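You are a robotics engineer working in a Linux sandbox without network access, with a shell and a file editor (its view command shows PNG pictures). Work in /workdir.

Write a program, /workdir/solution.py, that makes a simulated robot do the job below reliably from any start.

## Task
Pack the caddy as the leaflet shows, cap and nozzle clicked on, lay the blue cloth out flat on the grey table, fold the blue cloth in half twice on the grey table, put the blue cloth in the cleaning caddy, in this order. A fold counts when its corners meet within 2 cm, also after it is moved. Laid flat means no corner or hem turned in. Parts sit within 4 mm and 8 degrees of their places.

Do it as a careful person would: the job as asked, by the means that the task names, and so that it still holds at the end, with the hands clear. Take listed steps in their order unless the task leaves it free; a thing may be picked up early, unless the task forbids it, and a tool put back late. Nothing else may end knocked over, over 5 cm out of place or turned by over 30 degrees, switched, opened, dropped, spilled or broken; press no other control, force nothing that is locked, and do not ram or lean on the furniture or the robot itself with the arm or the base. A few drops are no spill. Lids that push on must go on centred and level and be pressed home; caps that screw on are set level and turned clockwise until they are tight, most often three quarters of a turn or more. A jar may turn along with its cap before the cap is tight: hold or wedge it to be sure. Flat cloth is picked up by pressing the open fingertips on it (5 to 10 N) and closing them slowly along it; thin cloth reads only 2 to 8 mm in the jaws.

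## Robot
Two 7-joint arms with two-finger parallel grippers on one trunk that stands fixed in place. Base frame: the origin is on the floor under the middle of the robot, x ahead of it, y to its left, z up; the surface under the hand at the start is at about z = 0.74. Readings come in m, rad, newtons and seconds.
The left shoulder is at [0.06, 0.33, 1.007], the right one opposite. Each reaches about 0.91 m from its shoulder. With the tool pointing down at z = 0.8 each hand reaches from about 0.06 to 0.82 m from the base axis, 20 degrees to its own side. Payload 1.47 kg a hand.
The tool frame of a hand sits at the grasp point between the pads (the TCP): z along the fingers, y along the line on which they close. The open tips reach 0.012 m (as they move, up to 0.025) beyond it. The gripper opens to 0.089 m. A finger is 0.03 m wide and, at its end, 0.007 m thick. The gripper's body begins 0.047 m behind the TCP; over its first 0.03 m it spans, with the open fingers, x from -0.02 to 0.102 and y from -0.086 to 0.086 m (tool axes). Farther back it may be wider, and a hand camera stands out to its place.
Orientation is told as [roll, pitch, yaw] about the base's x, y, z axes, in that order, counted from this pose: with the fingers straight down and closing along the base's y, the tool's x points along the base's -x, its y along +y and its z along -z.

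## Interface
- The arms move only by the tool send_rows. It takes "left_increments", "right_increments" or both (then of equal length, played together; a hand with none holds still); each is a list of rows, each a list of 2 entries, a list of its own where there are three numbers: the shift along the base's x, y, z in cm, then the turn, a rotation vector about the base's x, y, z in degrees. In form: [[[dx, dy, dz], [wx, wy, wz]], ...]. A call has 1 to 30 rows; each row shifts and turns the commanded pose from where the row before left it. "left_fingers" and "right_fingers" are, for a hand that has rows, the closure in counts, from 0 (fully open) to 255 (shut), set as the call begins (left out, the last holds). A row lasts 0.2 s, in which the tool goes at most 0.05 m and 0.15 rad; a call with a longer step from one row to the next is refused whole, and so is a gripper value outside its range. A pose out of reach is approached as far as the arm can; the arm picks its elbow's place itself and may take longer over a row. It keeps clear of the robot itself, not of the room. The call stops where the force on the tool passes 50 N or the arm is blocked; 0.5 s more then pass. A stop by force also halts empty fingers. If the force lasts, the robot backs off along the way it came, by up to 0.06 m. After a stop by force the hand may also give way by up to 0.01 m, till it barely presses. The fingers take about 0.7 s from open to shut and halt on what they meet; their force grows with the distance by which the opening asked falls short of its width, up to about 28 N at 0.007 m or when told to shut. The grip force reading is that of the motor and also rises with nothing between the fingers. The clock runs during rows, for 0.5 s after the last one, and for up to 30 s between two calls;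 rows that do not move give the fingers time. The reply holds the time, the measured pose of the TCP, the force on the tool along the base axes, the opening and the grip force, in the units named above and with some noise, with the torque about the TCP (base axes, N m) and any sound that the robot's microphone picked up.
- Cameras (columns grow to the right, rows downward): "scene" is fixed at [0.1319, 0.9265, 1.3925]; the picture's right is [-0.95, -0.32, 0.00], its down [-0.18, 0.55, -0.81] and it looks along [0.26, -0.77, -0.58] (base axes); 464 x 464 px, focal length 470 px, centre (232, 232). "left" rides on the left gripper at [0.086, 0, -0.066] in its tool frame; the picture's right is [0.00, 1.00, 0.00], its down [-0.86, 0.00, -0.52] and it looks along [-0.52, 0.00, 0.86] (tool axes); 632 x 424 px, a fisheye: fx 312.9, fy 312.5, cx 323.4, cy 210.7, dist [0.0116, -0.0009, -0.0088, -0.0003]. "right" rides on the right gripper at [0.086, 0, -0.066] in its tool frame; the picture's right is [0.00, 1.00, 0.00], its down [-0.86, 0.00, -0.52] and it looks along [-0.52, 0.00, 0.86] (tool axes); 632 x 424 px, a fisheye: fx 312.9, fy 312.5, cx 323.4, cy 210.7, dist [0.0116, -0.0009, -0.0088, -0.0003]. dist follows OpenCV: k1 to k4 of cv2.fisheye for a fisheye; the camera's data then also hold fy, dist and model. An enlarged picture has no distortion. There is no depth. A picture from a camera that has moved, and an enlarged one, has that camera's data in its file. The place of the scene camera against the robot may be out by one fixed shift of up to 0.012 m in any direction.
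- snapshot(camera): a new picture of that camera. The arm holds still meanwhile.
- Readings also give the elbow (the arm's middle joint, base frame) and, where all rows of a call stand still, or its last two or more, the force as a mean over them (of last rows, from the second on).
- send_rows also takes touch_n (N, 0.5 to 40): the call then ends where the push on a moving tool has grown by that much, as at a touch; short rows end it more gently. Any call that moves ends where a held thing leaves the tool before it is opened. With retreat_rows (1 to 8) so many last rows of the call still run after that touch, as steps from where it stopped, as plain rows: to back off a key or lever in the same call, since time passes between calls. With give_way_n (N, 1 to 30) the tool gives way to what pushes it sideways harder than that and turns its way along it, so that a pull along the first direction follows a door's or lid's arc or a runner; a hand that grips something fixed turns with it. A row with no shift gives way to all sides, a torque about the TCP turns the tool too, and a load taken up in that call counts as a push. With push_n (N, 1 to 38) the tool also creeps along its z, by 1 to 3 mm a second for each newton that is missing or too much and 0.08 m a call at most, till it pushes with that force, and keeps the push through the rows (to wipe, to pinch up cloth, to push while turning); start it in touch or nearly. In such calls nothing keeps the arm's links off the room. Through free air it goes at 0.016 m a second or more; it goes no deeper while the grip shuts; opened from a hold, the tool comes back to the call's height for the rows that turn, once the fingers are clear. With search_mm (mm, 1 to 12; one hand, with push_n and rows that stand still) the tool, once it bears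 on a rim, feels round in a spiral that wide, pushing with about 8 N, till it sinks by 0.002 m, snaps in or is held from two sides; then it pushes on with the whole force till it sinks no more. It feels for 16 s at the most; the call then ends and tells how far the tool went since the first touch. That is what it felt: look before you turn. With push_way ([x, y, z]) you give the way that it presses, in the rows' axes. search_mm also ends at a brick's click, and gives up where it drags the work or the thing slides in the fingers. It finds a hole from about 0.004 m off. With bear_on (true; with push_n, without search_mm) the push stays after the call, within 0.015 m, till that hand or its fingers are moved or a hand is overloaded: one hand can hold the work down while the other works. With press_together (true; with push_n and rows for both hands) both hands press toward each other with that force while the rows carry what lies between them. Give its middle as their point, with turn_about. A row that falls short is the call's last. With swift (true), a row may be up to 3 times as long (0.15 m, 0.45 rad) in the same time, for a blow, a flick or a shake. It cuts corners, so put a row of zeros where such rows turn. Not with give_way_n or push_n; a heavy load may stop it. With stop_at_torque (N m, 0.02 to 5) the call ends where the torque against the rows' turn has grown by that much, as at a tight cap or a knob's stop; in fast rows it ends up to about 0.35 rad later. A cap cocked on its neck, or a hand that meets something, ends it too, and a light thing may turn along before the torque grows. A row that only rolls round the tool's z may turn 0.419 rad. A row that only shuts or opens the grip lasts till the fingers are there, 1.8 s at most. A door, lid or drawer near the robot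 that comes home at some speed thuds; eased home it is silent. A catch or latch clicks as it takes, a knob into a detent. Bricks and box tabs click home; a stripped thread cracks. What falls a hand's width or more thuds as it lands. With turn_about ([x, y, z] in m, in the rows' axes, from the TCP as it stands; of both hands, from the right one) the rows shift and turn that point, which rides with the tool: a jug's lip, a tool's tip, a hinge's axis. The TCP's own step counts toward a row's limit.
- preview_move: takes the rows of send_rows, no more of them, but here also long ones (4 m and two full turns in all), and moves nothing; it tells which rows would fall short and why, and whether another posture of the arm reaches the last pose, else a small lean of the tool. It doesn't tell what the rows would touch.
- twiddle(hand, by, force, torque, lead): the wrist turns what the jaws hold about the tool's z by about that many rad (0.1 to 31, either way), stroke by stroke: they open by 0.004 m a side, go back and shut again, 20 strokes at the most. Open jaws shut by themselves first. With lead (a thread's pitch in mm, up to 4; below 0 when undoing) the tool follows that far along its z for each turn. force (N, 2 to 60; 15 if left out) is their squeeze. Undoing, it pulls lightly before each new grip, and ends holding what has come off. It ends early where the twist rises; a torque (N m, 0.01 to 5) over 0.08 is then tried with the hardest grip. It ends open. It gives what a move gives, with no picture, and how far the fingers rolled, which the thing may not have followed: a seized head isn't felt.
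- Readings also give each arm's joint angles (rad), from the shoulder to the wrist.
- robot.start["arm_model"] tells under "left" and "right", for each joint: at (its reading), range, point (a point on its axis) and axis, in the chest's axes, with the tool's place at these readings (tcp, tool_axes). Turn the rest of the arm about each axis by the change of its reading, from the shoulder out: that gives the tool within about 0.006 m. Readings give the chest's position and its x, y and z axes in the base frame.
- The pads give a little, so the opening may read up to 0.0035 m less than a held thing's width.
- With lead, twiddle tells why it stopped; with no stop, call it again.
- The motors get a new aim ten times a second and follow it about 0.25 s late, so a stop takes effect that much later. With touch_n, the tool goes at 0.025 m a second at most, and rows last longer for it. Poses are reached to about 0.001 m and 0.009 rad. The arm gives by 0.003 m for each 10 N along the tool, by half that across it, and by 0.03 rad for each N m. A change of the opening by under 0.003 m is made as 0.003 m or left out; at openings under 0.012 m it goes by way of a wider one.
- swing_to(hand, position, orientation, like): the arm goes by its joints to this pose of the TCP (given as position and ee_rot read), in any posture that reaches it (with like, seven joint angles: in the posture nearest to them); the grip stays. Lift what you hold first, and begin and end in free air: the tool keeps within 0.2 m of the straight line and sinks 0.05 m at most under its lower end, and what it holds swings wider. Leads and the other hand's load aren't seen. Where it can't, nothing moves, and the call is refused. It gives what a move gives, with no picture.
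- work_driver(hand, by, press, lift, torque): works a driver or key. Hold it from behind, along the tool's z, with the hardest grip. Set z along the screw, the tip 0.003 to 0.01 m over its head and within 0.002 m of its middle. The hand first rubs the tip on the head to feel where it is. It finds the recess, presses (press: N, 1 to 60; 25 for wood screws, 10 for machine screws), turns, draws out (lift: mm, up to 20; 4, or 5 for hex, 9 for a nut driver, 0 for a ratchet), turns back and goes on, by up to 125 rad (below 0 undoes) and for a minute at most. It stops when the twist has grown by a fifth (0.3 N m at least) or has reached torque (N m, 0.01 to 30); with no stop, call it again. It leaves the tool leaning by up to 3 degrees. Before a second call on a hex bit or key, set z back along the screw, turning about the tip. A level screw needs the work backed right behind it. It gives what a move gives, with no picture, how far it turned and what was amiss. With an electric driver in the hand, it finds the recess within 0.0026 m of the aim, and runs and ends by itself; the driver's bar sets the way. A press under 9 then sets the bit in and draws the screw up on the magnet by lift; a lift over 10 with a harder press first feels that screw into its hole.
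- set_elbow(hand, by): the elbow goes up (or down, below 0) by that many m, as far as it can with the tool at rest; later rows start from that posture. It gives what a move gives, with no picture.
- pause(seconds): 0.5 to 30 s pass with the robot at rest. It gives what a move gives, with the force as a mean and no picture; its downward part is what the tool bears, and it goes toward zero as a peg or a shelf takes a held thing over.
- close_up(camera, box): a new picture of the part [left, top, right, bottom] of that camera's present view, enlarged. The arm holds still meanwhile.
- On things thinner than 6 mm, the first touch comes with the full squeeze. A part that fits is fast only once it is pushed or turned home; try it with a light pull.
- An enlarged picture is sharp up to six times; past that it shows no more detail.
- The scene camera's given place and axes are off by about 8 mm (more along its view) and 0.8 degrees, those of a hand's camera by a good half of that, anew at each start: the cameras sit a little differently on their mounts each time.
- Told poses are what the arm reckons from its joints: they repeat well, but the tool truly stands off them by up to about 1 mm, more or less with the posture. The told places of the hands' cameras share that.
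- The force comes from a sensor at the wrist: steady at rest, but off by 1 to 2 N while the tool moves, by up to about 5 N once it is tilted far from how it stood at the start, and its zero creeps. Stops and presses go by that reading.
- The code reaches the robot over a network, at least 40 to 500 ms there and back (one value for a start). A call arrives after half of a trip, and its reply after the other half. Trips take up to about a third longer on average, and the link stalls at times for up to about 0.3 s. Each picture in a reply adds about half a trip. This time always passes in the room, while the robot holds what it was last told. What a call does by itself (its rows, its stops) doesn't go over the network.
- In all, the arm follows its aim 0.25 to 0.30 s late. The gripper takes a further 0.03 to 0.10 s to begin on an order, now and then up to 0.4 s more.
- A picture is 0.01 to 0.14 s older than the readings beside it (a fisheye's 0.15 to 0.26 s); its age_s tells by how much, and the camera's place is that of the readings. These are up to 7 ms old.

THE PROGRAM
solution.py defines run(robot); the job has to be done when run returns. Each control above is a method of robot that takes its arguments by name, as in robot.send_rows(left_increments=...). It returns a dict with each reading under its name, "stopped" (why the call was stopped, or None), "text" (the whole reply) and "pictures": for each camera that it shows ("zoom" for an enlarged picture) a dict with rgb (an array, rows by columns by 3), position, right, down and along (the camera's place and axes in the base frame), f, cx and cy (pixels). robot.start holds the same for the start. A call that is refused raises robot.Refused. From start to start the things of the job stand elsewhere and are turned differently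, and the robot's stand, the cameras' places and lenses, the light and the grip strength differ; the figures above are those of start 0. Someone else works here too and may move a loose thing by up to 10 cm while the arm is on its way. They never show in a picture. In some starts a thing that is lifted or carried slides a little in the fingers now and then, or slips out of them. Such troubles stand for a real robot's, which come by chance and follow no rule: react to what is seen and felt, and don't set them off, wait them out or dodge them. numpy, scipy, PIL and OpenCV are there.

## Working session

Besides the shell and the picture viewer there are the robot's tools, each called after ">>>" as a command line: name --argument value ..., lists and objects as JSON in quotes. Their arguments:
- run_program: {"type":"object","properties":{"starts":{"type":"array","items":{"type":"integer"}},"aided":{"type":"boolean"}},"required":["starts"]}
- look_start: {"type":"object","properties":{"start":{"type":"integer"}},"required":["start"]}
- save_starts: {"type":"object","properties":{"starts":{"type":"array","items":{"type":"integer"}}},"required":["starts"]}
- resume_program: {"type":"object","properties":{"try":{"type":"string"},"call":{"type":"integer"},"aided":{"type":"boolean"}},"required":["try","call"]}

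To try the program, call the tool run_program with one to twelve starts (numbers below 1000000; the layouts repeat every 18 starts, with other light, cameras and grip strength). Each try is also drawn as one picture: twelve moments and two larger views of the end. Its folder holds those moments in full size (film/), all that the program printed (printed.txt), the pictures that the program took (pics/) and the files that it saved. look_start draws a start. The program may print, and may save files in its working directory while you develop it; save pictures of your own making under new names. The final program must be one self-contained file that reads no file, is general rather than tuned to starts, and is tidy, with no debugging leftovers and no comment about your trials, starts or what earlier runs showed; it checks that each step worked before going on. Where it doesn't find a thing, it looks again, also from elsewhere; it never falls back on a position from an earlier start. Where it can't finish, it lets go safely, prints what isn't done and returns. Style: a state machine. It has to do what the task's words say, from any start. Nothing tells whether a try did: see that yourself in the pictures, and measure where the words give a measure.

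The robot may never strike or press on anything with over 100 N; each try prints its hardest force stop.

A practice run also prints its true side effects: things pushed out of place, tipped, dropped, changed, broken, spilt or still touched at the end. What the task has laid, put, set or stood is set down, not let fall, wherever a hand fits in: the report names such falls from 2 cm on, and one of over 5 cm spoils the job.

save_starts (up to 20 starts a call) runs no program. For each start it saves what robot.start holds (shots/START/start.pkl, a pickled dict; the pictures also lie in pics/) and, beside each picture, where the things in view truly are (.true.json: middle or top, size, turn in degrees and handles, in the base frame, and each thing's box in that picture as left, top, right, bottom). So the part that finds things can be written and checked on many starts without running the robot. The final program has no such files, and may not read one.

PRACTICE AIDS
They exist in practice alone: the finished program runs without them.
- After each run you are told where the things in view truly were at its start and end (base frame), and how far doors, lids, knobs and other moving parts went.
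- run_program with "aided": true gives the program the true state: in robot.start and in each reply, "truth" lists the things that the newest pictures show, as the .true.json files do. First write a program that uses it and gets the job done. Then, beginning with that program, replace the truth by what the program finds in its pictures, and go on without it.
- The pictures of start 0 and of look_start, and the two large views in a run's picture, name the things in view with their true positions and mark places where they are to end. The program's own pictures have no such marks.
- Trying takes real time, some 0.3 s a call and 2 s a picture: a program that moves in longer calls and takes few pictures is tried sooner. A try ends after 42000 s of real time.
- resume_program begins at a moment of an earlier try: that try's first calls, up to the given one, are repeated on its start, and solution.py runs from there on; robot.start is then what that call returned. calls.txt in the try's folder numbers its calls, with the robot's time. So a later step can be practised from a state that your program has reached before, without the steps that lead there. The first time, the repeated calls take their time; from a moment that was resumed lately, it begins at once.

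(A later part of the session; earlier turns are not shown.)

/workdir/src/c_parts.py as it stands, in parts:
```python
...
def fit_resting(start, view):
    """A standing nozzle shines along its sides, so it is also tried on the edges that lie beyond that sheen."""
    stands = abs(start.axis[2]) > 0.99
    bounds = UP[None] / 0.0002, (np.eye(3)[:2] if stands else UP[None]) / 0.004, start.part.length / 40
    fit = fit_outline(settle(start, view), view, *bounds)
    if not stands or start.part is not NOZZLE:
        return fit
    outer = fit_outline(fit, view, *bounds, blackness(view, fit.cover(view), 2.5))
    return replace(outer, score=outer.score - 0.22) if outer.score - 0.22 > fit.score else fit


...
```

```bash
cd /workdir && cat src/h_fold.py
```

```text
# ---------------------------------------------------------------- folding the cloth

STEPS = ("pack the caddy", "lay the cloth out flat", "fold the cloth once", "fold the cloth twice",
         "put the cloth in the caddy")


class Folder(Packer):
    """The states that lay the cloth flat, fold it twice and put it in the caddy."""

    def __init__(self, robot):
        super().__init__(robot)
        self.hem = self.quad = self.flap = self.open_side = self.overhanging = None
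        self.pinches, self.lower_corners, self.misleading = {}, {}, []
        self.cloth_centre, self.skew, self.steps_done = np.array([0.44, 0.0, TABLE]), 0.0, 0

    def after_packing(self):
        self.steps_done = 1
        if self.room.cloth.any():
            self.cloth_centre = GRID[self.room.cloth].mean(0)
        return self.find_corners

    def holds_cloth(self, hands):
        return all(0.0008 < self.body.gap(hand) < 0.016 for hand in hands)

    def planner(self):
        return ClothPlanner(self.body, self.room)

    def outline(self, hand, point, radius):
        return Outline(self.cameras.look(hand, point + radius * SPOKES, 0.0))

    def note_cloth(self, outline):
        """Takes the cloth's place from an outline, and tells whether that is where it was expected."""
        before = self.cloth_centre
        if outline.area > 0.005:
            self.cloth_centre = at_height(outline.points.mean(0), TABLE)
            self.room.cloth = paint(np.zeros(GRID.shape[:2], np.float32), outline.points, 1) > 0
        return outline.area > 0.005 and np.linalg.norm(self.cloth_centre - before) < 0.06

    def look_at_folded(self, radius):
        """Notes the cloth's four sides as seen from straight above, and gives its outline; the other hand meanwhile
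        looks where the caddy is."""
        for _ in range(3):
            x, y, _ = self.cloth_centre
            caddy = self.room.slabs[CADDY].centre
            self.travel({"left": overhead(max(x, 0.32), y, 0.99 + radius, 20),
                         "right": overhead(caddy[0], min(caddy[1], y - 0.33))}, gaps=BOTH_OPEN)
            outline = self.outline("left", self.cloth_centre, radius)
            if outline.seen.mean() < 0.9:
                outline = Outline(self.cameras.look("left"))
            if self.note_cloth(outline):
                break
        self.see_slab(CADDY, self.cameras.look("right"))
        self.quad = outline.quad
        return outline

    def hover(self, poses, gap=FULL_GAP):
        """Takes the hands over those poses; if the arms get in each other's way, the farther hand goes first."""
        goals = {hand: (at_height(p, 0.86), R) for hand, (p, R) in poses.items()}
        return (self.travel(goals, gaps=dict.fromkeys(goals, gap))
                or all(self.travel({hand: goals[hand]}) for hand in sorted(goals, key=lambda hand: -goals[hand][0][0])))

    def see_pinch(self, hand, pinch, within):
        return self.outline(hand, pinch.point, within + 0.045).pinch_near(pinch, within)

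    def still_there(self, hand, corner):
        """Whether a close look shows a corner of the folded cloth where it was."""
        points = self.outline(hand, corner.point, 0.07).points
        return np.linalg.norm(points[(points @ corner.outward).argmax()] - corner.point) < 0.025

    def trust(self, pinch):
        """A place's score, less for each time that a try near it came to nothing."""
        return pinch.score - 0.5 * sum(np.linalg.norm(pinch.point - point) < 0.015 for point in self.misleading)

    def find_corners(self):
        """Looks at the crumpled cloth from both sides, and picks two places on one hem to lift it by."""
        self.attempt("find two corners of the cloth", 12)
        x, y, _ = self.cloth_centre
        x = max(min(x, GRID[self.room.cloth, 0].min(initial=1) + 0.12), 0.34)
        self.room.cloth_top, self.steps_done = TABLE + 0.075, 1
        self.travel({hand: overhead(x, y + 0.15 * side, 1.14, 22) for hand, side in SIDE.items()}, gaps=BOTH_OPEN)
        wide = {hand: self.cameras.look(hand) for hand in HANDS}
        self.see_slab(CADDY, wide["right"])
        self.see_slab(BOARD, wide["left"])
        whole = max((Outline(view) for view in wide.values()), key=lambda outline: outline.area)
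        if not self.note_cloth(whole):
            return self.find_corners if whole.area > 0.005 else self.find_cloth
        planner = self.planner()
        cramped = planner.flat_place(1)[1] < 0.006
        if cramped and BOARD in self.room.slabs and not self.attempts["make room for the cloth"]:
            return self.widen_gap
        outlines = {hand: Outline(self.cameras.look(hand, whole.points[::10], 0.02)) for hand in HANDS}
        return self.choose_hem(planner, outlines)

    def whole_hems(self, outlines):
        """Pairs of corners, with how likely each is the two ends of a hem that runs counter-clockwise (1)
        or clockwise (-1) from the right hand's to the left hand's."""
        outline = outlines["left"]
        for left, right, way in product(*(outlines[hand].corners[:5] for hand in HANDS), (1, -1)):
            start, apart = outline.index_of(right.point), np.linalg.norm(left.point - right.point)
            length = way * (outline.index_of(left.point) - start) % len(outline.points)
            if 250 < length < 400 and 0.15 < apart < CLOTH_SIDE + 0.02 and left.point[1] > right.point[1] - 0.08:
                pinches = {"left": left.pinch(left.edges[int(way < 0)]),
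                           "right": right.pinch(right.edges[int(way > 0)])}
                trusts, straight = [self.trust(pinch) for pinch in pinches.values()], apart > max(0.32, length / 1100)
                wheeled = abs(unit(left.point - right.point)[0])
                merit = (min(trusts) + 0.3 * sum(trusts) + (0.6 - 0.6 * wheeled if straight else -0.3 - 0.6 * (way < 0))
                         - 50 * max(outline.hollow(start, way * length) - 0.012, 0) - 0.02 * max(length - 365, 0))
                yield merit, way, pinches, 0.135

    def part_hems(self, outlines):
        """Corners, each with a place some way along a hem that leads off from it, and how likely that hem is free."""
        for (hand, outline), way in product(outlines.items(), (1, -1)):
            spin = -SIDE[hand] * way
            for corner, length in product(outline.corners[:3], range(150, 300, 10)):
                start = outline.index_of(corner.point)
                held, short = corner.pinch(corner.edges[int(spin > 0)]), outline.hem_at(start + spin * length, spin)
                if short and (held.point - short.point)[1] * SIDE[hand] > -0.05:
                    merit = (self.trust(held) + self.trust(short) + length / 400 + 0.3 - 0.4 * (way < 0)
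                             - 40 * max(outline.hollow(start, spin * length) - 0.005, 0))
                    yield 0.2 * merit, way, {hand: held, other(hand): short}, max(0.0004 * length, 0.08)

    def choose_hem(self, planner, outlines):
        """Takes the likeliest hem that the hands can get at and lift, and finds where it is to be laid. The cloth is
        first drawn clear where the good ones lie too close to something, or moved by one hand where there is none."""
        places, crowded, single = {}, None, None
        hems = sorted([*self.whole_hems(outlines), *self.part_hems(outlines)], key=lambda hem: -hem[0])
        for merit, way, pinches, half in hems[:80]:
            if crowded and merit < 0.9:
                break
            short_hands = tuple(hand for hand in HANDS if not pinches[hand].at_corner)
            if way not in places:
                places[way], _ = planner.flat_place(way)
            self.hem, self.pinches = replace(places[way], half=half, short_hands=short_hands), pinches
            poses, _ = holding_poses(pinches)
            routes = {hand: [pinches[hand].pose()] + route for hand, route in hoisting(poses, self.hem).items()}
            if hands_apart(poses) > 0.025 and planner.ease([routes], 0.04, 0.11)[0] > 0.02:
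                return self.take_hem
            free = [hand for hand in HANDS if planner.ease([{hand: routes[hand][:1]}], 0.04)[0] > 0.02]
            if free:
                hand = max(free, key=lambda hand: self.trust(pinches[hand]))
                single = single or (self.hem, {hand: pinches[hand]})
                if len(free) == 1 and merit > 0.33 and self.attempts["draw the cloth clear"] < 3:
                    crowded = crowded or (self.hem, {hand: pinches[hand]})
        if single is None:
            return self.find_corners
        self.hem, self.pinches = crowded or single
        return self.draw_clear if crowded else self.take_one_place

    def draw_clear(self):
        """Presses the fingertips on the place that is free, and draws the cloth towards that hand's side."""
        self.attempt("draw the cloth clear", 3)
        (hand, pinch), = self.pinches.items()
        p, R = pinch.pose(0.02, -0.008)
        towards = unit(SIDE[hand] * self.hem.line + 2 * (self.hem.middle - self.cloth_centre))
        shifts = np.linspace(0, 0.085, 18)[:, None] * towards
        way = shifts[max(self.planner().free_run(p, R, shifts) - 1, 0)]
        if self.hover({hand: (p, R)}, 0.02) and self.see_pinch(hand, pinch, 0.025):
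            self.go({hand: [(p + z * UP, R) for z in (0.06, 0.03, 0.008)]}, 0.02)
            self.go({hand: [(p, R)] * 3}, push_n=5)
            self.shift([hand], [way], 0.008, push_n=5)
            self.shift([hand], [0.02 * UP, 0.08 * UP], 0.02)
            self.cloth_centre = self.cloth_centre + way / 2
        return self.find_corners

    def find_cloth(self):
        x, y = LOOKOUTS[self.attempt("find the cloth", 6) % len(LOOKOUTS)]
        self.note_cloth(Outline(self.look_down_on(x, y)))
        return self.find_corners

    def widen_gap(self):
        """Pushes the end of the board that is in the cloth's way a little aside."""
        self.attempt("make room for the cloth", 1)
        board = self.room.slabs[BOARD]
        side = np.sign(board.own(self.room.slabs[CADDY].centre)[0])
        self.push_board(side, {along: 5 * board.place([0, along, 0])[1] for along in (-0.11, -0.08, 0.08, 0.11)}, 0.06)
        return self.find_corners

    def pinch_hem(self, pinches):
        """Pinches those places after a close look, and tells whether all are then held; if not, none is."""
        todo = {hand: pinch for hand, pinch in pinches.items() if not self.holds_cloth([hand])}
        for gap, outside, within in ((0.04, 0.005, 0.025), (0.05, 0.01, 0.04)):
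            if not self.hover({hand: pinch.pose() for hand, pinch in todo.items()}, gap):
                break
            seen = {hand: self.see_pinch(hand, pinch, within) for hand, pinch in todo.items()}
            if None in seen.values():
                self.misleading += [todo[hand].point for hand in todo if seen[hand] is None]
                break
            poses = {hand: pinch.pose(gap, outside) for hand, pinch in seen.items()}
            self.go({hand: [(p + z * UP, R) for z in (0.06, 0.03, 0.008)] for hand, (p, R) in poses.items()}, 0.02)
            self.go({hand: [pose] * 3 for hand, pose in poses.items()}, push_n=7)
            self.shift(seen, [0.0005 * UP] * 2, gap=0)
            todo = {hand: seen[hand] for hand in seen if not self.holds_cloth([hand])}
            if not todo:
                return True
            self.shift(todo, [0.02 * UP, 0.06 * UP], 0.02)
        self.misleading += [pinch.point for pinch in todo.values()]
        for hand in set(pinches) - set(todo):
            self.body.move(hand, at_height(self.body.at(hand), 0.803), step=0.02)
            self.let_cloth_go([hand], pinches[hand].out)
        return False

    def let_cloth_go(self, hands, out):
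        """Opens while moving outward, so that the pinched pleat unrolls."""
        self.shift(hands, [0.05 * out, 0.05 * out + 0.03 * UP], 0.025, 0.05)

    def take_hem(self):
        poses, first = holding_poses(self.pinches)
        if first is not None:
            if not self.pinch_hem({first: self.pinches[first]}):
                return self.find_corners
            self.shift([first], [poses[first][0] - self.pinches[first].pose()[0]], 0.02)
        return self.hang_cloth if self.pinch_hem(self.pinches) else self.find_corners

    def take_one_place(self):
        self.park(other(*self.pinches))
        return self.trail_cloth if self.pinch_hem(self.pinches) else self.find_corners

    def trail_cloth(self):
        """Draws a cloth that only one hand holds across the middle of the free table, to be taken up anew."""
        self.attempt("move the cloth to the middle of the table", 4)
        for hand in [hand for hand in HANDS if self.holds_cloth([hand])][:1]:
            route = [replace(self.hem, half=half).poses(0, z)[hand] for half, z in TRAILING]
            self.shift([hand], [0.04 * UP])
            self.park(other(hand))
            self.body.follow({hand: self.body.rows_along(hand, self.body.way_round(hand, *route[0]), 0.035)})
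            self.go({hand: route}, 0.03)
            self.let_cloth_go([hand], self.hem.out)
            self.cloth_centre, self.misleading = self.hem.middle, []
        return self.find_corners

    def hang_cloth(self):
        """Lifts the cloth till it hangs free, and stretches the hem between the hands; one that is held short of
        a corner is to be laid that much less to that side."""
        tries = self.attempt("lay the cloth flat", 7)
        self.go(hoisting({hand: self.body.pose(hand) for hand in HANDS}, self.hem))
        if self.holds_cloth(HANDS) and self.hem.short_hands != HANDS:
            self.go(replace(self.hem, half=0.175).routes(LAYING[:1]), touch_n=2)
        if not self.holds_cloth(HANDS):
            return self.trail_cloth
        self.hem.half = np.linalg.norm(self.body.at("left") - self.body.at("right")) / 2 - 0.002
        aside = sum(SIDE[hand] for hand in self.hem.short_hands) * (self.hem.half - Hem.half)
        self.hem.middle = self.hem.middle + aside * self.hem.line
        return self.brush_out if tries > 2 and tries % 2 else self.draw_out

    def brush_out(self):
        """Drags the lower hem over the table on its other face, which opens a corner that stays turned under."""
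        self.go(self.hem.routes(BRUSHING[:1] * 4), 0.035)
        self.go(self.hem.routes(BRUSHING[1:] + LAYING[:1] * 4), 0.03)
        return self.draw_out

    def draw_out(self):
        """Draws the hanging cloth out over the table, and lets its hem go."""
        self.go(self.hem.routes(LAYING), 0.035)
        self.let_cloth_go(HANDS, self.hem.out)
        self.cloth_centre, self.misleading = self.hem.middle, []
        return self.check_flat

    def check_flat(self):
        self.look_at_folded(0.24)
        if self.quad is None or not self.quad.is_flat(0.009 + 0.0015 * self.attempts["lay the cloth flat"]):
            return self.find_corners
        self.room.cloth_top, self.steps_done = TABLE + 0.03, 2
        return self.first_fold

    def first_fold(self):
< truncated lines 268-294 >
...line.distance_to(seen.point) < 0.013
        if whole or tries % 3 == 0:
            return self.close_first_fold
        self.go(hem.routes([(-0.1, 0.95), (0.0, 1.1), HALVING[0]]), 0.035)
        return self.lay_half

    def put_cloth_down(self):
        """Lets a cloth that one hand has lost down on the table, to be laid out anew."""
        self.go({hand: [(at_height(self.body.at(hand), 0.815), None)] for hand in HANDS}, 0.03)
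        self.let_cloth_go(HANDS, self.hem.out)
        self.cloth_centre = self.hem.middle
        return self.find_corners

    def close_first_fold(self):
        """Brings the held corners down on the lower ones, sharing the cloth's skew out along and across. At the far end
        the lower layer is always left standing out a little, so that the second fold can get under it."""
        along = max(self.skew / 3, 0.0035)
        across = np.clip(min(self.skew - along, self.skew / 2), -0.001, 0.007)
        targets = [self.lower_corners[hand] + (0.001 + side * across) * self.hem.out
                   + (along - side * INSET) * self.hem.line for hand, side in SIDE.items()]
        line = unit(at_height(targets[0] - targets[1], 0))
        self.hem = Hem(np.mean(targets, axis=0), line, np.cross(UP, line), self.hem.half)
        self.go(self.hem.routes([(-0.057, 0.825), (-0.045, 0.81)]), 0.02)
        self.let_cloth_go(HANDS, self.hem.out)
        self.cloth_centre, self.open_side = self.hem.middle - CLOTH_SIDE / 4 * self.hem.out, self.hem.out
        return self.check_first_fold

    def check_first_fold(self):
        self.look_at_folded(0.22)
        if self.quad is None or not self.quad.measures(CLOTH_SIDE + 0.004, CLOTH_SIDE / 2, 0.022):
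            return self.unfold if self.quad else self.find_corners
        self.steps_done, self.open_side = 3, self.quad.normal(self.open_side)
        return self.second_fold

    def pinch_end(self, corner, end, beyond, level, force):
        """Pinches an end of the folded cloth with the hands side by side, and tells whether both hold it. The outer
        fingers come down that far beyond its hem, at that level, and plough it up against the inner ones."""
        gap, lean = 0.048, turn(np.radians(4) * np.cross(UP, end))
        across = np.cross(end, UP) * np.sign(np.cross(end, UP) @ self.open_side)
        tips = {hand: (at_height(place + beyond * end, level), lean @ tool_axes(azimuth_of(camera)))
                for hand, (place, camera) in side_by_side(corner.point, end, across).items()}
        poses = {hand: (by_tip(tip, R, gap, end), R) for hand, (tip, R) in tips.items()}
        self.hover({hand: (p + (0.02 if hand == "right" else 0.1) * R[:, 0], R) for hand, (p, R) in poses.items()})
        if not self.still_there("right", corner):
            return False
        sinking = {hand: [(p + z * UP, R) for z in (0.07, 0.012, 0.003)] for hand, (p, R) in poses.items()}
        self.go(sinking, 0.025, gap)
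        if not all(self.body.is_at(hand, p + 0.003 * UP, R, 0.006) for hand, (p, R) in poses.items()):
            self.shift(HANDS, [0.08 * UP])
            return False
        self.go({hand: [(p - 0.001 * UP, R)] * 3 for hand, (p, R) in poses.items()}, push_n=force)
        for share in (2 / 3, 1 / 3):
            self.shift(HANDS, [-gap / 6 * end], gap=share * gap, push_n=force)
        self.shift(HANDS, [-0.005 * end + 0.001 * UP] * 2, gap=0)
        return self.holds_cloth(HANDS) or self.let_end_go(end)

    def let_end_go(self, end):
        """Lifts the end a little and draws it out straight while the fingers open."""
        self.shift(HANDS, [0.01 * end + 0.03 * UP], 0.015)
        self.let_cloth_go(HANDS, end)

    def second_fold(self):
        """Takes both layers at the far end, from the table up. A pleat that is too thin has only the upper layer, and
        one that is too thick has the lower hem jammed under the pad, from where it would slip."""
        tries, end = self.attempt("fold the cloth again", 9), self.quad.normal(np.cross(UP, self.open_side))
        self.flap = corner, end = self.quad.corner(self.open_side + 2 * end), end
        if not self.pinch_end(corner, end, 0.005, TABLE + 0.0003, 5):
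            return self.check_first_fold
        if tries % 3 and not all(thin < self.body.gap(hand) < thick for hand, (thin, thick) in DOUBLE_PLEAT.items()):
            self.let_end_go(end)
            return self.check_first_fold
        return self.close_second_fold

    def close_second_fold(self):
        """Turns the end over, looks whether the strip has slid meanwhile, and wipes the held hems on to the near ones.
        The flap draws in sideways as it unrolls, so it is carried a little towards the open side."""
        corner, end = self.flap
        across, target = np.cross(end, UP), self.quad.corner(self.open_side - 2 * end)
        goal = target.point + 0.045 * end + ((self.body.at("right") - corner.point) @ across + 0.004) * across
        way = at_height(goal - self.body.at("right"), 0)
        arc = ((0.02, 0.02), (0.2, 0.09), (0.5, 0.12), (0.8, 0.075))
        self.shift(HANDS, [share * way + z * UP for share, z in arc], 0.025)
        seen = self.outline("right", target.point, 0.08).square_corner(target, 0.03) or target
        way = at_height(goal + (seen.point - target.point) @ end * end, 0.781) - self.body.at("right")
        self.shift(HANDS, [way + 0.012 * end + 0.015 * UP, way], 0.02)
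        self.shift(HANDS, [-0.065 * end, -0.07 * end + 0.03 * UP], 0.02, 0.03)
        poses = {hand: self.body.pose(hand) for hand in HANDS}
        self.go({hand: [(p + 0.06 * R[:, 0] + 0.07 * UP, R)] for hand, (p, R) in poses.items()})
        self.cloth_centre = target.point + CLOTH_SIDE / 4 * (end - across)
        return self.check_second_fold

    def check_second_fold(self):
        outline, side = self.look_at_folded(0.15), CLOTH_SIDE / 2 + 0.003
        if self.quad is None or not self.quad.measures(side, side, 0.025) or outline.has_ear():
            return self.unfold if self.quad else self.find_corners
        self.steps_done, self.open_side = 4, self.quad.normal(self.open_side)
        return self.push_to_edge

    def unfold(self):
        """Takes a badly folded cloth by its top layer alone, so that it falls open as it is lifted."""
        self.attempt("unfold the cloth", 3)
        self.steps_done, end = 1, self.quad.normal(np.cross(self.open_side, UP))
        if not self.pinch_end(self.quad.corner(self.open_side + 2 * end), end, -0.012, TABLE + 0.007, 3):
            return self.check_second_fold
        hem, _ = self.planner().flat_place(-1)
        self.hem = replace(hem, middle=hem.middle + [0, TAKE_APART / 2 - Hem.half, 0], half=TAKE_APART / 2,
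                           short_hands=HANDS)
        return self.hang_cloth

    def open_corner(self):
        """The corner of the twice folded cloth at which its own four corners lie."""
        return self.quad.corner(self.open_side + np.cross(self.open_side, UP))

    def push_to_edge(self):
        """The right hand's lower pad waits below the table's edge, and the left hand's open fingers push the folded
        cloth by its far side till its open corner stands out over that pad."""
        self.attempt("bring the cloth to the table's edge", 6)
        corner, forward = self.open_corner().point, self.quad.normal(np.cross(self.open_side, UP))
        back = np.mean([self.quad.corner(side * self.open_side - forward).point for side in (1, -1)], axis=0)
        touch = at_height(back - 0.011 * forward, TABLE + tip_length(FULL_GAP) + 0.0015)
        R = tool_axes(azimuth_of(-forward))

        def short_of_edge(point, x=NEAR_EDGE - OVERHANG):
            return max((x - point[0]) / forward[0], 0) * forward

        def waiting(y, z=TABLE - 0.0195):
            return under_edge(NEAR_EDGE - 0.006, y + 0.011, z)

        beside = (corner + short_of_edge(corner))[1] - 0.04
        if not self.travel({"left": (at_height(touch - 0.016 * forward, 0.86), R), "right": waiting(beside, 0.82)},
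                           gaps={"left": FULL_GAP, "right": 0.08}):
            return self.check_second_fold
        if not self.still_there("left", self.quad.corner(self.open_side - forward)):
            return self.check_second_fold
        sinking = [under_edge(NEAR_EDGE - 0.009, beside, TABLE + z) for z in (0.015, -0.005)] + [waiting(beside)] * 2
        self.go({"left": [(touch - 0.016 * forward + z * UP, R) for z in (0.02, 0.002, 0, 0)], "right": sinking}, 0.02)
        push = short_of_edge(corner, NEAR_EDGE + 0.005)
        for _ in range(4):
            touch, corner = touch + push, corner + push
            step = 0.012 if push[0] < -0.03 else 0.005
            self.go({"right": [waiting((corner + short_of_edge(corner))[1])], "left": [(touch, R)]}, step)
            self.cloth_centre = corner + CLOTH_SIDE / 4 * (-forward - self.open_side)
            corner = self.see_overhang(corner)
            if corner is None:
                break
            push = short_of_edge(corner)
            if push[0] > -0.005:
                self.overhanging = corner
                return self.take_folded
        return self.leave_edge

    def see_overhang(self, expected):
        """The open corner as the right hand sees it from the side: how near the layers reach, and how far to the right.
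        Narrow streaks don't count, since the table's rim may look blue too."""
        view = self.cameras.look("right", expected, 0.05)
        disc = cv2.getStructuringElement(cv2.MORPH_ELLIPSE, (int(0.005 / view.grain(expected)) | 1,) * 2)
        blue = cv2.morphologyEx(np.uint8(view.coloured("blue")), cv2.MORPH_OPEN, disc)
        points = view.on_level(np.argwhere(blue)[:, ::-1], CLOTH_LEVEL)
        points = points[np.linalg.norm(points - expected, axis=1) < 0.05]
        if len(points) < 100:
            return None
        x = points[:, 0].min()
        return np.array([x, points[points[:, 0] < x + 0.015, 1].min(), CLOTH_LEVEL])

    def leave_edge(self):
        """Takes the hands up from the table's edge and apart, to look at the folded cloth anew."""
        left, right = (self.body.at(hand) for hand in HANDS)
        self.go({"left": [(left + [0.004, 0, 0.004], None), (at_height(left, 0.87), None),
                          (at_height(left + [0, 0.1, 0], 0.95), None)],
                 "right": [(right + [-0.004, 0, 0.004], None), (at_height(right - [0.004, 0, 0], 0.87), None),
                           (at_height(right + [0.1, -0.08, 0], 0.95), tool_axes(-np.pi / 2))]}, 0.025)
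        return self.check_second_fold

    def take_folded(self):
        """Raises the pad under the open corner, slides it in while the left hand holds against, and takes the four
        layers by their faces; then lifts a little and looks whether one of them has stayed behind."""
        tries, corner = self.attempt("pick up the folded cloth", 4), self.overhanging
        y, inside = corner[1] + 0.011, (NEAR_EDGE + 0.007, corner[1] + 0.011, TABLE + 0.005, 38)
        rising = [(NEAR_EDGE - 0.006, y, TABLE + z, lean) for z, lean in ((-0.019, 30), (-0.004, 33), (0.004, 38))]
        self.go({"right": [under_edge(*station) for station in rising + [inside]]}, 0.005)
        if not self.body.is_at("right", *under_edge(*inside), 0.004):
            return self.leave_edge
        for gap in (0.055, 0.035, 0.018, 0.0):
            self.go({"right": [under_edge(*inside, max(gap, 0.006))]}, gap=gap)
        self.shift(["left"], [[0.012, 0, 0], [0.012, 0, 0.1]], 0.025)
        p, R = self.body.pose("right")
        self.go({"right": [(p + [0.004, 0, 0.02], R), (p + [0.035, 0.012, 0.07], R)]}, 0.015)
        patch = corner + box_points((0.015, 0.035), (0.012, 0.04), (0, 0), 0.003)
        view = self.cameras.look("right", corner, 0.06)
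        left_behind = tries <= 2 and np.nanmean(view.sample(view.coloured("blue"), patch)) > 0.4
        if self.holds_cloth(["right"]) and not left_behind:
            return self.hoist_folded
        self.go({"right": [(p + [0.012, 0, 0.02], R), (p + [0.008, 0, 0.003], R)]}, 0.015)
        self.shift(["right"], [np.zeros(3), [-0.03, 0, 0.012], [-0.04, 0, 0.08]], 0.015, 0.04)
        return self.leave_edge

    def hoist_folded(self):
        """Lifts the cloth till it hangs by that corner."""
        p, R = self.body.pose("right")
        self.travel({"left": overhead(*LOOKOUTS[0])})
        hanging = p + [0.085, 0, 0.23]
        self.go({"right": [(p + [0.035, 0, 0.06], R), (hanging, tool_axes(-np.pi / 2)),
                           (at_height(hanging, STOWING[0][1]), None)]}, 0.03)
        return self.stow_folded

    def stow_folded(self):
        """Carries the cloth to the caddy, looks whether that is still in its place, and draws it into the tray."""
        self.attempt("find the caddy's tray", 6)
        (route, way), before = self.planner().stowing(), self.room.slabs[CADDY].place(CADDY.outline)
        self.body.follow({"right": self.body.rows_along("right", self.body.way_round("right", *route[0]), 0.035)})
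        self.body.still(["right"], 2)
        if not self.holds_cloth(["right"]):
            return self.find_corners
        view = self.cameras.look("right")
        self.confirm_slab(CADDY, view, view.coloured("blue")) or self.see_slab(CADDY, view)
        if np.abs(self.room.slabs[CADDY].place(CADDY.outline) - before).max() > 0.012:
            return self.stow_folded
        self.go({"right": route}, 0.025)
        if not self.body.is_at("right", *route[-1], 0.015):
            raise GiveUp("the hand doesn't get down into the caddy's tray")
        self.shift(["right"], [0.012 * way + 0.004 * UP, 0.03 * way + 0.03 * UP, 0.03 * way + 0.08 * UP], 0.015, 0.035)
        return self.check_stowed

    def check_stowed(self):
        """Looks whether the cloth lies within the tray and still has its folded size."""
        caddy = self.room.slabs[CADDY]
        tray = caddy.place(CADDY.pockets[0].mean(0))
        self.travel({"right": overhead(*tray[:2], 1.1, 20)}, gaps={"right": FULL_GAP})
        outline = Outline(self.cameras.look("right", tray + 0.17 * SPOKES, 0.0), HOLE_FLOOR + 0.008)
        own = caddy.own(outline.points[::10])
        beyond = np.abs(own - CADDY.pockets[0].mean(0)) - np.ptp(CADDY.pockets[0], axis=0) / 2
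        if outline.area < 0.7 * (CLOTH_SIDE / 2) ** 2 or beyond[:, :2].max() > 0.015:
            raise GiveUp("the cloth doesn't lie within the caddy's tray")
        self.steps_done = 5
        return self.finish

    def finish(self):
        for hand in HANDS:
            with suppress(GiveUp):
                self.park(hand)

    def let_everything_go(self):
        """Lowers what the hands hold till it rests on something, opens them and takes them clear."""
        for hand in (hand for hand in HANDS if 0.0008 < self.body.gap(hand) < 0.055 and self.body.grips(hand)):
            self.body.move(hand, at_height(self.body.at(hand), LOW), step=0.01, touch_n=3)
            self.let_go(hand, FULL_GAP)
        self.finish()
```

```bash
cd /workdir && sed -i 's/outer.score - 0.22) if outer.score - 0.22 > fit.score/outer.score - 0.2) if outer.score - 0.2 > fit.score/' src/c_parts.py; sed -n 128,146p runs/068_start198/log.txt | cut -c1-200; grep -h "seated True nozzle" runs/06[1-8]*/log.txt | grep -o " T[0-9]*" | sort | uniq -c;  grep -h "seated True cap" runs/06[1-8]*/log.txt | grep -o " T[0-9]*" | sort | uniq -c; python3 t/vs.py 2 600 068_start198:120,132
```

```text
      seat True caddy s1.00 base blower s1.00 [ 0.3543 -0.3444  0.7911] t0.1 ERR[ 0.3 -0.4 -0.9] T0
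#119 t=272.3 real=352 AIM_PART nozzle | r [ 0.403  -0.2963  0.9243] gap 14.3
      held nominal nozzle s1.00 [ 0.3867 -0.3128  0.9266] t0.3 ERR[ 0.7 -0.8  0.6] T1 | fit nozzle s0.42 [ 0.3867 -0.3129  0.9251] t0.3 ERR[ 0.7 -0.9 -0.9] T1 d_tool [1.  0.  1.1] dang 0.0
#120 t=272.3 real=354 SEAT_PART nozzle | r [ 0.403  -0.2963  0.9243] gap 14.3
   #122 send_rows STOP stopped in row 5 (right hand): the force on the tool changed by as much as was asked; the commanded pose now l
      down 10.6 F [-0.3 -0.2  1.7]
   #124 send_rows STOP stopped in row 3 (right hand): the force on the tool changed by as much as was asked; the commanded pose now l
      down 12.0 F [-0.2  0.   1.1]
   #126 send_rows STOP stopped in row 4 (right hand): the force on the tool changed by as much as was asked; the commanded pose now l
      down 10.4 F [-0.6  0.   0.5]
      STEM True off [ 0.  0. 69.] tilt 0
   #127 send_rows TEXT heard: snap
      press 37 {} z 0.8454 F [-1.6  0.5 18.7] gap 14.3 True [0.356, -0.342, 0.854]
      press 2 {} z 0.8460 F [0.6 0.1 4. ] gap 14.3 True [0.355, -0.343, 0.854]
#130 t=288.1 real=381 CHECK_SEAT nozzle | r [ 0.4034 -0.2943  0.9013] gap 34.4
      seated True nozzle s0.84 [ 0.3536 -0.345   0.8512] t1.0 ERR[-2.4 -3.  -2.8] T7 off [-1.6  0.1 -0.4]
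#132 t=289.5 real=383 NOTE_PACKED nozzle | r [ 0.4038 -0.2944  0.9021] gap 88.7
#132 t=289.5 real=383 NEXT_PART nozzle | r [ 0.4038 -0.2944  0.9021] gap 88.7
     52  T
     40  T0
      4  T1
      1  T3
      1  T4
      3  T5
      2  T6
      1  T7
     55  T
     55  T0
```

View /workdir/v/a.png

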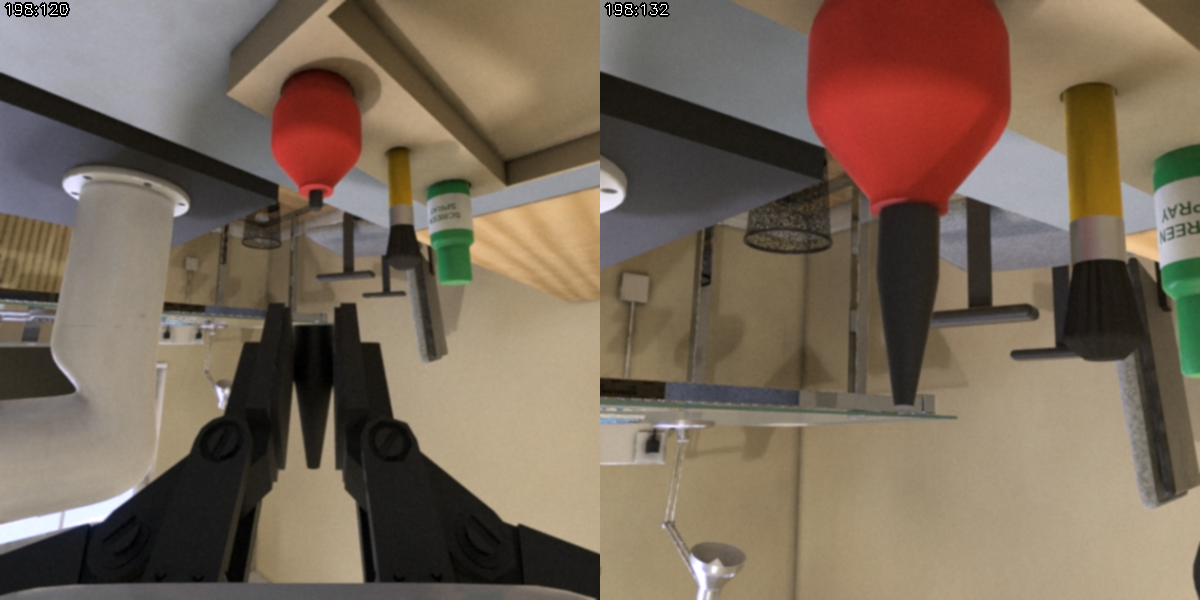

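```bash
cd /workdir && for f in $(grep -lE "seated True nozzle.* T[3-9] " runs/06[1-8]*/log.txt); do echo "== $f"; grep -B14 -E "seated True nozzle.* T[3-9] " $f | grep -vE "STOP stopped|^#1.. t.*(CHECK|NOTE)" | cut -c1-170; done; cat exp/nz5.py
```

```text
== runs/061_start135/log.txt
      down 9.2 F [-1.1 -0.5  0.9]
      down 11.0 F [-0.6 -0.5  1. ]
      down 9.0 F [-0.8 -0.8  0.6]
      STEM True off [ 0.  1. 68.] tilt 1
      press 37 {} z 0.8500 F [-3.7  4.  28. ] gap 14.8 False [0.393, -0.316, 0.857]
      press 2 {} z 0.8503 F [-1.7 -0.2 10.6] gap 14.8 False [0.391, -0.314, 0.856]
   #110 send_rows TEXT the left tool went since the first touch: [0.0026, 0.0044, 0.0016]
      press 36 {'search_mm': 5} z 0.8519 F [-2.6 -3.3  8.6] gap 14.8 False [0.394, -0.31, 0.858]
      press 37 {} z 0.8447 F [-5.5  0.1 31.1] gap 14.8 False [0.395, -0.312, 0.853]
   #112 send_rows TEXT heard: snap
      press 2 {} z 0.8441 F [-2.3 -4.  12.4] gap 14.8 True [0.395, -0.309, 0.852]
      seated True nozzle s0.95 [ 0.393  -0.3148  0.8527] t0.4 ERR[-1.  -2.8 -1.3] T5 off [-0.3 -1.4  1.1]
== runs/061_start138/log.txt
      down 12.7 F [0.3 0.  0.1]
      down 12.3 F [ 0.5  0.  -0.2]
      down 12.3 F [ 0.4 -0.1  0. ]
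      down 12.6 F [ 0.2 -0.2  0. ]
      down 10.9 F [ 0.4  0.3 -0.2]
      STEM True off [ 0.  0. 69.] tilt 2
   #152 send_rows TEXT heard: snap
      press 37 {} z 0.8461 F [-2.4 -0.3 22. ] gap 14.4 True [0.42, -0.284, 0.853]
      press 2 {} z 0.8464 F [1.2 0.7 2.3] gap 14.4 True [0.418, -0.284, 0.854]
      seated True nozzle s0.91 [ 0.4183 -0.2871  0.8509] t0.3 ERR[-0.7 -4.1 -2.1] T5 off [-0.1 -2.5 -0.3]
== runs/063_start161/log.txt
      down 10.6 F [ 0.7 -1.2  1.4]
      down 11.9 F [ 0.8 -1.3  1.6]
      down 11.5 F [ 0.8 -1.4  1.3]
      STEM True off [ 0.  0. 71.] tilt 1
      press 37 {} z 0.8500 F [-1.  -0.6 24.9] gap 14.4 False [0.315, -0.387, 0.856]
      press 2 {} z 0.8505 F [1.3 0.3 5.1] gap 14.4 False [0.314, -0.389, 0.857]
   #135 send_rows TEXT the right tool went since the first touch: [0.0024, 0.0052, 0.0012]
      press 36 {'search_mm': 5} z 0.8516 F [-0.3 -2.1  7.8] gap 14.4 False [0.316, -0.384, 0.858]
      press 37 {} z 0.8414 F [-1.2 -3.3 27.6] gap 14.0 False [0.317, -0.383, 0.856]
      press 2 {} z 0.8421 F [ 1.1 -1.1  3.9] gap 14.0 False [0.317, -0.384, 0.856]
      seated True nozzle s0.42 [ 0.3105 -0.3939  0.8529] t0.2 ERR[-1.5 -1.9 -4.1] T6 off [-0.5  0.   1.4]
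#141 t=301.8 real=394 PRESS_HOME nozzle | r [ 0.3498 -0.3252  0.8984] gap 88.4
      press 18 {} z 0.8646 F [-4.4  1.6 18.6] gap 14.8 False [0.315, -0.394, 0.858]
      press 2 {} z 0.8641 F [-0.1  0.2  2.6] gap 14.8 False [0.313, -0.394, 0.858]
      down 8.1 F [ 0.  -0.2  0.5]
      press 37 {} z 0.9016 F [ 3.2 -1.  35.4] gap 0.0 False [0.316, -0.394, 0.856]
      press 2 {} z 0.9025 F [ 0.6 -0.5 10.8] gap 0.0 False [0.312, -0.393, 0.856]
      seated True nozzle s0.61 [ 0.3122 -0.3929  0.8509] t0.6 ERR[-0.8  0.1 -5.1] T6 off [ 1.  -0.8 -0.5]
#162 t=340.0 real=428 PRESS_HOME nozzle | r [ 0.3059 -0.3901  0.9341] gap 88.7
      press 18 {} z 0.8639 F [-2.4 -1.1 16.9] gap 14.8 False [0.315, -0.392, 0.855]
   #174 send_rows TEXT heard: snap
      press 2 {} z 0.8630 F [ 0.6 -1.2  2.2] gap 14.8 True [0.312, -0.391, 0.854]
      down 4.7 F [ 0.2 -0.6  0.5]
      seated True nozzle s0.59 [ 0.3113 -0.3934  0.8515] t0.0 ERR[-0.7 -0.4 -2.5] T5 off [ 0.3 -1.   0. ]
== runs/067_start176/log.txt
      down 11.7 F [-3.8  0.9  2.7]
      down 12.0 F [-3.7  1.   2.4]
      down 11.0 F [-4.1  1.7  3.6]
      STEM True off [ 0.  0. 69.] tilt 1
      press 37 {} z 0.8596 F [-5.7  6.2 31.9] gap 14.3 False [0.312, -0.3, 0.856]
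      press 2 {} z 0.8604 F [-4.3 -1.2  9.9] gap 14.3 False [0.311, -0.297, 0.856]
   #138 send_rows TEXT the left tool went since the first touch: [0.0011, 0.0048, 0.0018]
      press 36 {'search_mm': 5} z 0.8621 F [-6.1 -1.4  9.7] gap 14.3 False [0.312, -0.291, 0.858]
   #139 send_rows TEXT heard: snap
      press 37 {} z 0.8559 F [-6.4  4.5 33.2] gap 14.3 True [0.314, -0.295, 0.853]
      press 2 {} z 0.8566 F [-5.1 -1.1 11.9] gap 14.3 True [0.314, -0.291, 0.854]
      seated True nozzle s0.92 [ 0.312  -0.2939  0.8532] t1.5 ERR[-1.  -0.9  0.2] T4 off [ 1.2 -0.1  1.4]
== runs/067_start181/log.txt
#128 t=311.9 real=415 CARRY_PART nozzle | r [ 0.3034 -0.0499  0.7683] gap 14.4
      seat True caddy s0.96 base blower s1.00 [ 0.476  -0.4655  0.7906] t0.2 ERR[ 0.   1.5 -1.4] T0
#132 t=326.3 real=441 AIM_PART nozzle | r [ 0.4274 -0.5131  0.9253] gap 14.4
      held nominal nozzle s1.00 [ 0.4432 -0.4972  0.9268] t0.4 ERR[-0.8 -0.2 -1.2] T1 | fit nozzle s0.21 [ 0.4432 -0.4972  0.926 ] t0.4 ERR[-0.8 -0.2 -2. ] T1 d_tool [ 0.
#133 t=326.3 real=443 SEAT_PART nozzle | r [ 0.4274 -0.5131  0.9253] gap 14.4
      down 11.4 F [-0.6 -0.6  1.5]
      down 9.5 F [-0.6 -0.8  0.7]
      STEM True off [ 0. -1. 68.] tilt 1
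   #138 send_rows TEXT heard: snap
      press 37 {} z 0.8446 F [-3.8  1.6 22.8] gap 14.4 True [0.478, -0.467, 0.852]
      press 2 {} z 0.8450 F [ 0.  -0.2  4.9] gap 14.4 True [0.477, -0.465, 0.852]
      seated True nozzle s0.91 [ 0.476  -0.465   0.8506] t0.4 ERR[-0.   1.  -2.4] T3 off [ 2.1  2.  -0.4]
== runs/068_start198/log.txt
#119 t=272.3 real=352 AIM_PART nozzle | r [ 0.403  -0.2963  0.9243] gap 14.3
      held nominal nozzle s1.00 [ 0.3867 -0.3128  0.9266] t0.3 ERR[ 0.7 -0.8  0.6] T1 | fit nozzle s0.42 [ 0.3867 -0.3129  0.9251] t0.3 ERR[ 0.7 -0.9 -0.9] T1 d_tool [1. 
#120 t=272.3 real=354 SEAT_PART nozzle | r [ 0.403  -0.2963  0.9243] gap 14.3
      down 10.6 F [-0.3 -0.2  1.7]
      down 12.0 F [-0.2  0.   1.1]
      down 10.4 F [-0.6  0.   0.5]
      STEM True off [ 0.  0. 69.] tilt 0
   #127 send_rows TEXT heard: snap
      press 37 {} z 0.8454 F [-1.6  0.5 18.7] gap 14.3 True [0.356, -0.342, 0.854]
      press 2 {} z 0.8460 F [0.6 0.1 4. ] gap 14.3 True [0.355, -0.343, 0.854]
      seated True nozzle s0.84 [ 0.3536 -0.345   0.8512] t1.0 ERR[-2.4 -3.  -2.8] T7 off [-1.6  0.1 -0.4]
def _stem(s,r,h,p,R):
    t,b=truth('blower nozzle'),truth('air blower')
    say('      STEM',r,*(['off',mm(np.array(t['centre'])-b['centre']),'tilt',t['tilt']] if t and b else []))
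wrap(Packer,'find_stem',_stem)
```

```bash
cd /workdir && ./mkf.sh && python3 t/dry.py | tail -5; awk 'length>120' solution.py; wc solution.py; cp solution.py v/sol_069.py; cat t/cs.py | head -30; ls runs/056_start123 | head -20; cat src/i_run.py
```

```text
undefined set()
self attrs set()
unused ['run'] []
  2934  19119 160871 solution.py
import re,glob,sys
for f in sorted(glob.glob('runs/%s*/log.txt'%sys.argv[1])):
    out=[]
    for l in open(f):
        l=re.sub(r'\s+',' ',l).strip()
        m=re.match(r'#\d+ t=\d+ real=\d+ ([A-Z_]+) gaps (\S+) (\S+) apart (\d+)(.*)',l)
        if l.startswith('lift side'): out.append('sk'+l.split()[-1]+('' if abs(int(l.split()[2]))>150 else 'S'))
        if 'STOP' in l and 'passed' in l: out.append('!F')
        if not m: continue
        n,r=m.group(1),m.group(5)
        if n=='DRAW_OUT': out.append('L%s'%m.group(4))
        if n=='CHECK_FIRST_FOLD': out.append('F1'+(re.search(r'MISS \d+ \d+ (.*)',r).group(1).replace('[ ','[').replace('] [','|') if 'MISS' in r else '?'))
        if n=='CLOSE_SECOND_FOLD': out.append('g%s/%s'%m.group(2,3))
        if n in('CHECK_SECOND_FOLD','FINISH'): out.append(('F2' if n[0]=='C' else 'END')+('(%s,%s)'%re.search(r'xy (\d+) 3d (\d+)',r).groups() if 'SPREAD' in r else '?'))
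        if n=='UNFOLD': out.append('U')
        if n=='DRAW_CLEAR': out.append('D')
        if n=='TAKE_HEM': out.append('T')
        if n=='TRAIL_CLOTH': out.append('TR')
        if n=='DRAW_OUT' and min(map(float,m.group(2,3)))<.8: out.append('LOST')
        if n=='HANG_CLOTH' and out[-1:]==['U']: out.append('u%s/%s'%m.group(2,3))
        if n=='FIND_CORNERS': out.append('.')
    print(f[5:-8].replace('_start','_'),' '.join(out))
calls.txt
film
film.png
pics
printed.txt
solution.py


def run(robot):
    job = Folder(robot)
    state = job.look_round
    try:
        while state is not None:
            state = state()
    except (GiveUp, robot.Refused) as reason:
        job.let_everything_go()
        print(f"Stopped: {reason}. Not done: {'; '.join(STEPS[job.steps_done:])}.")
```

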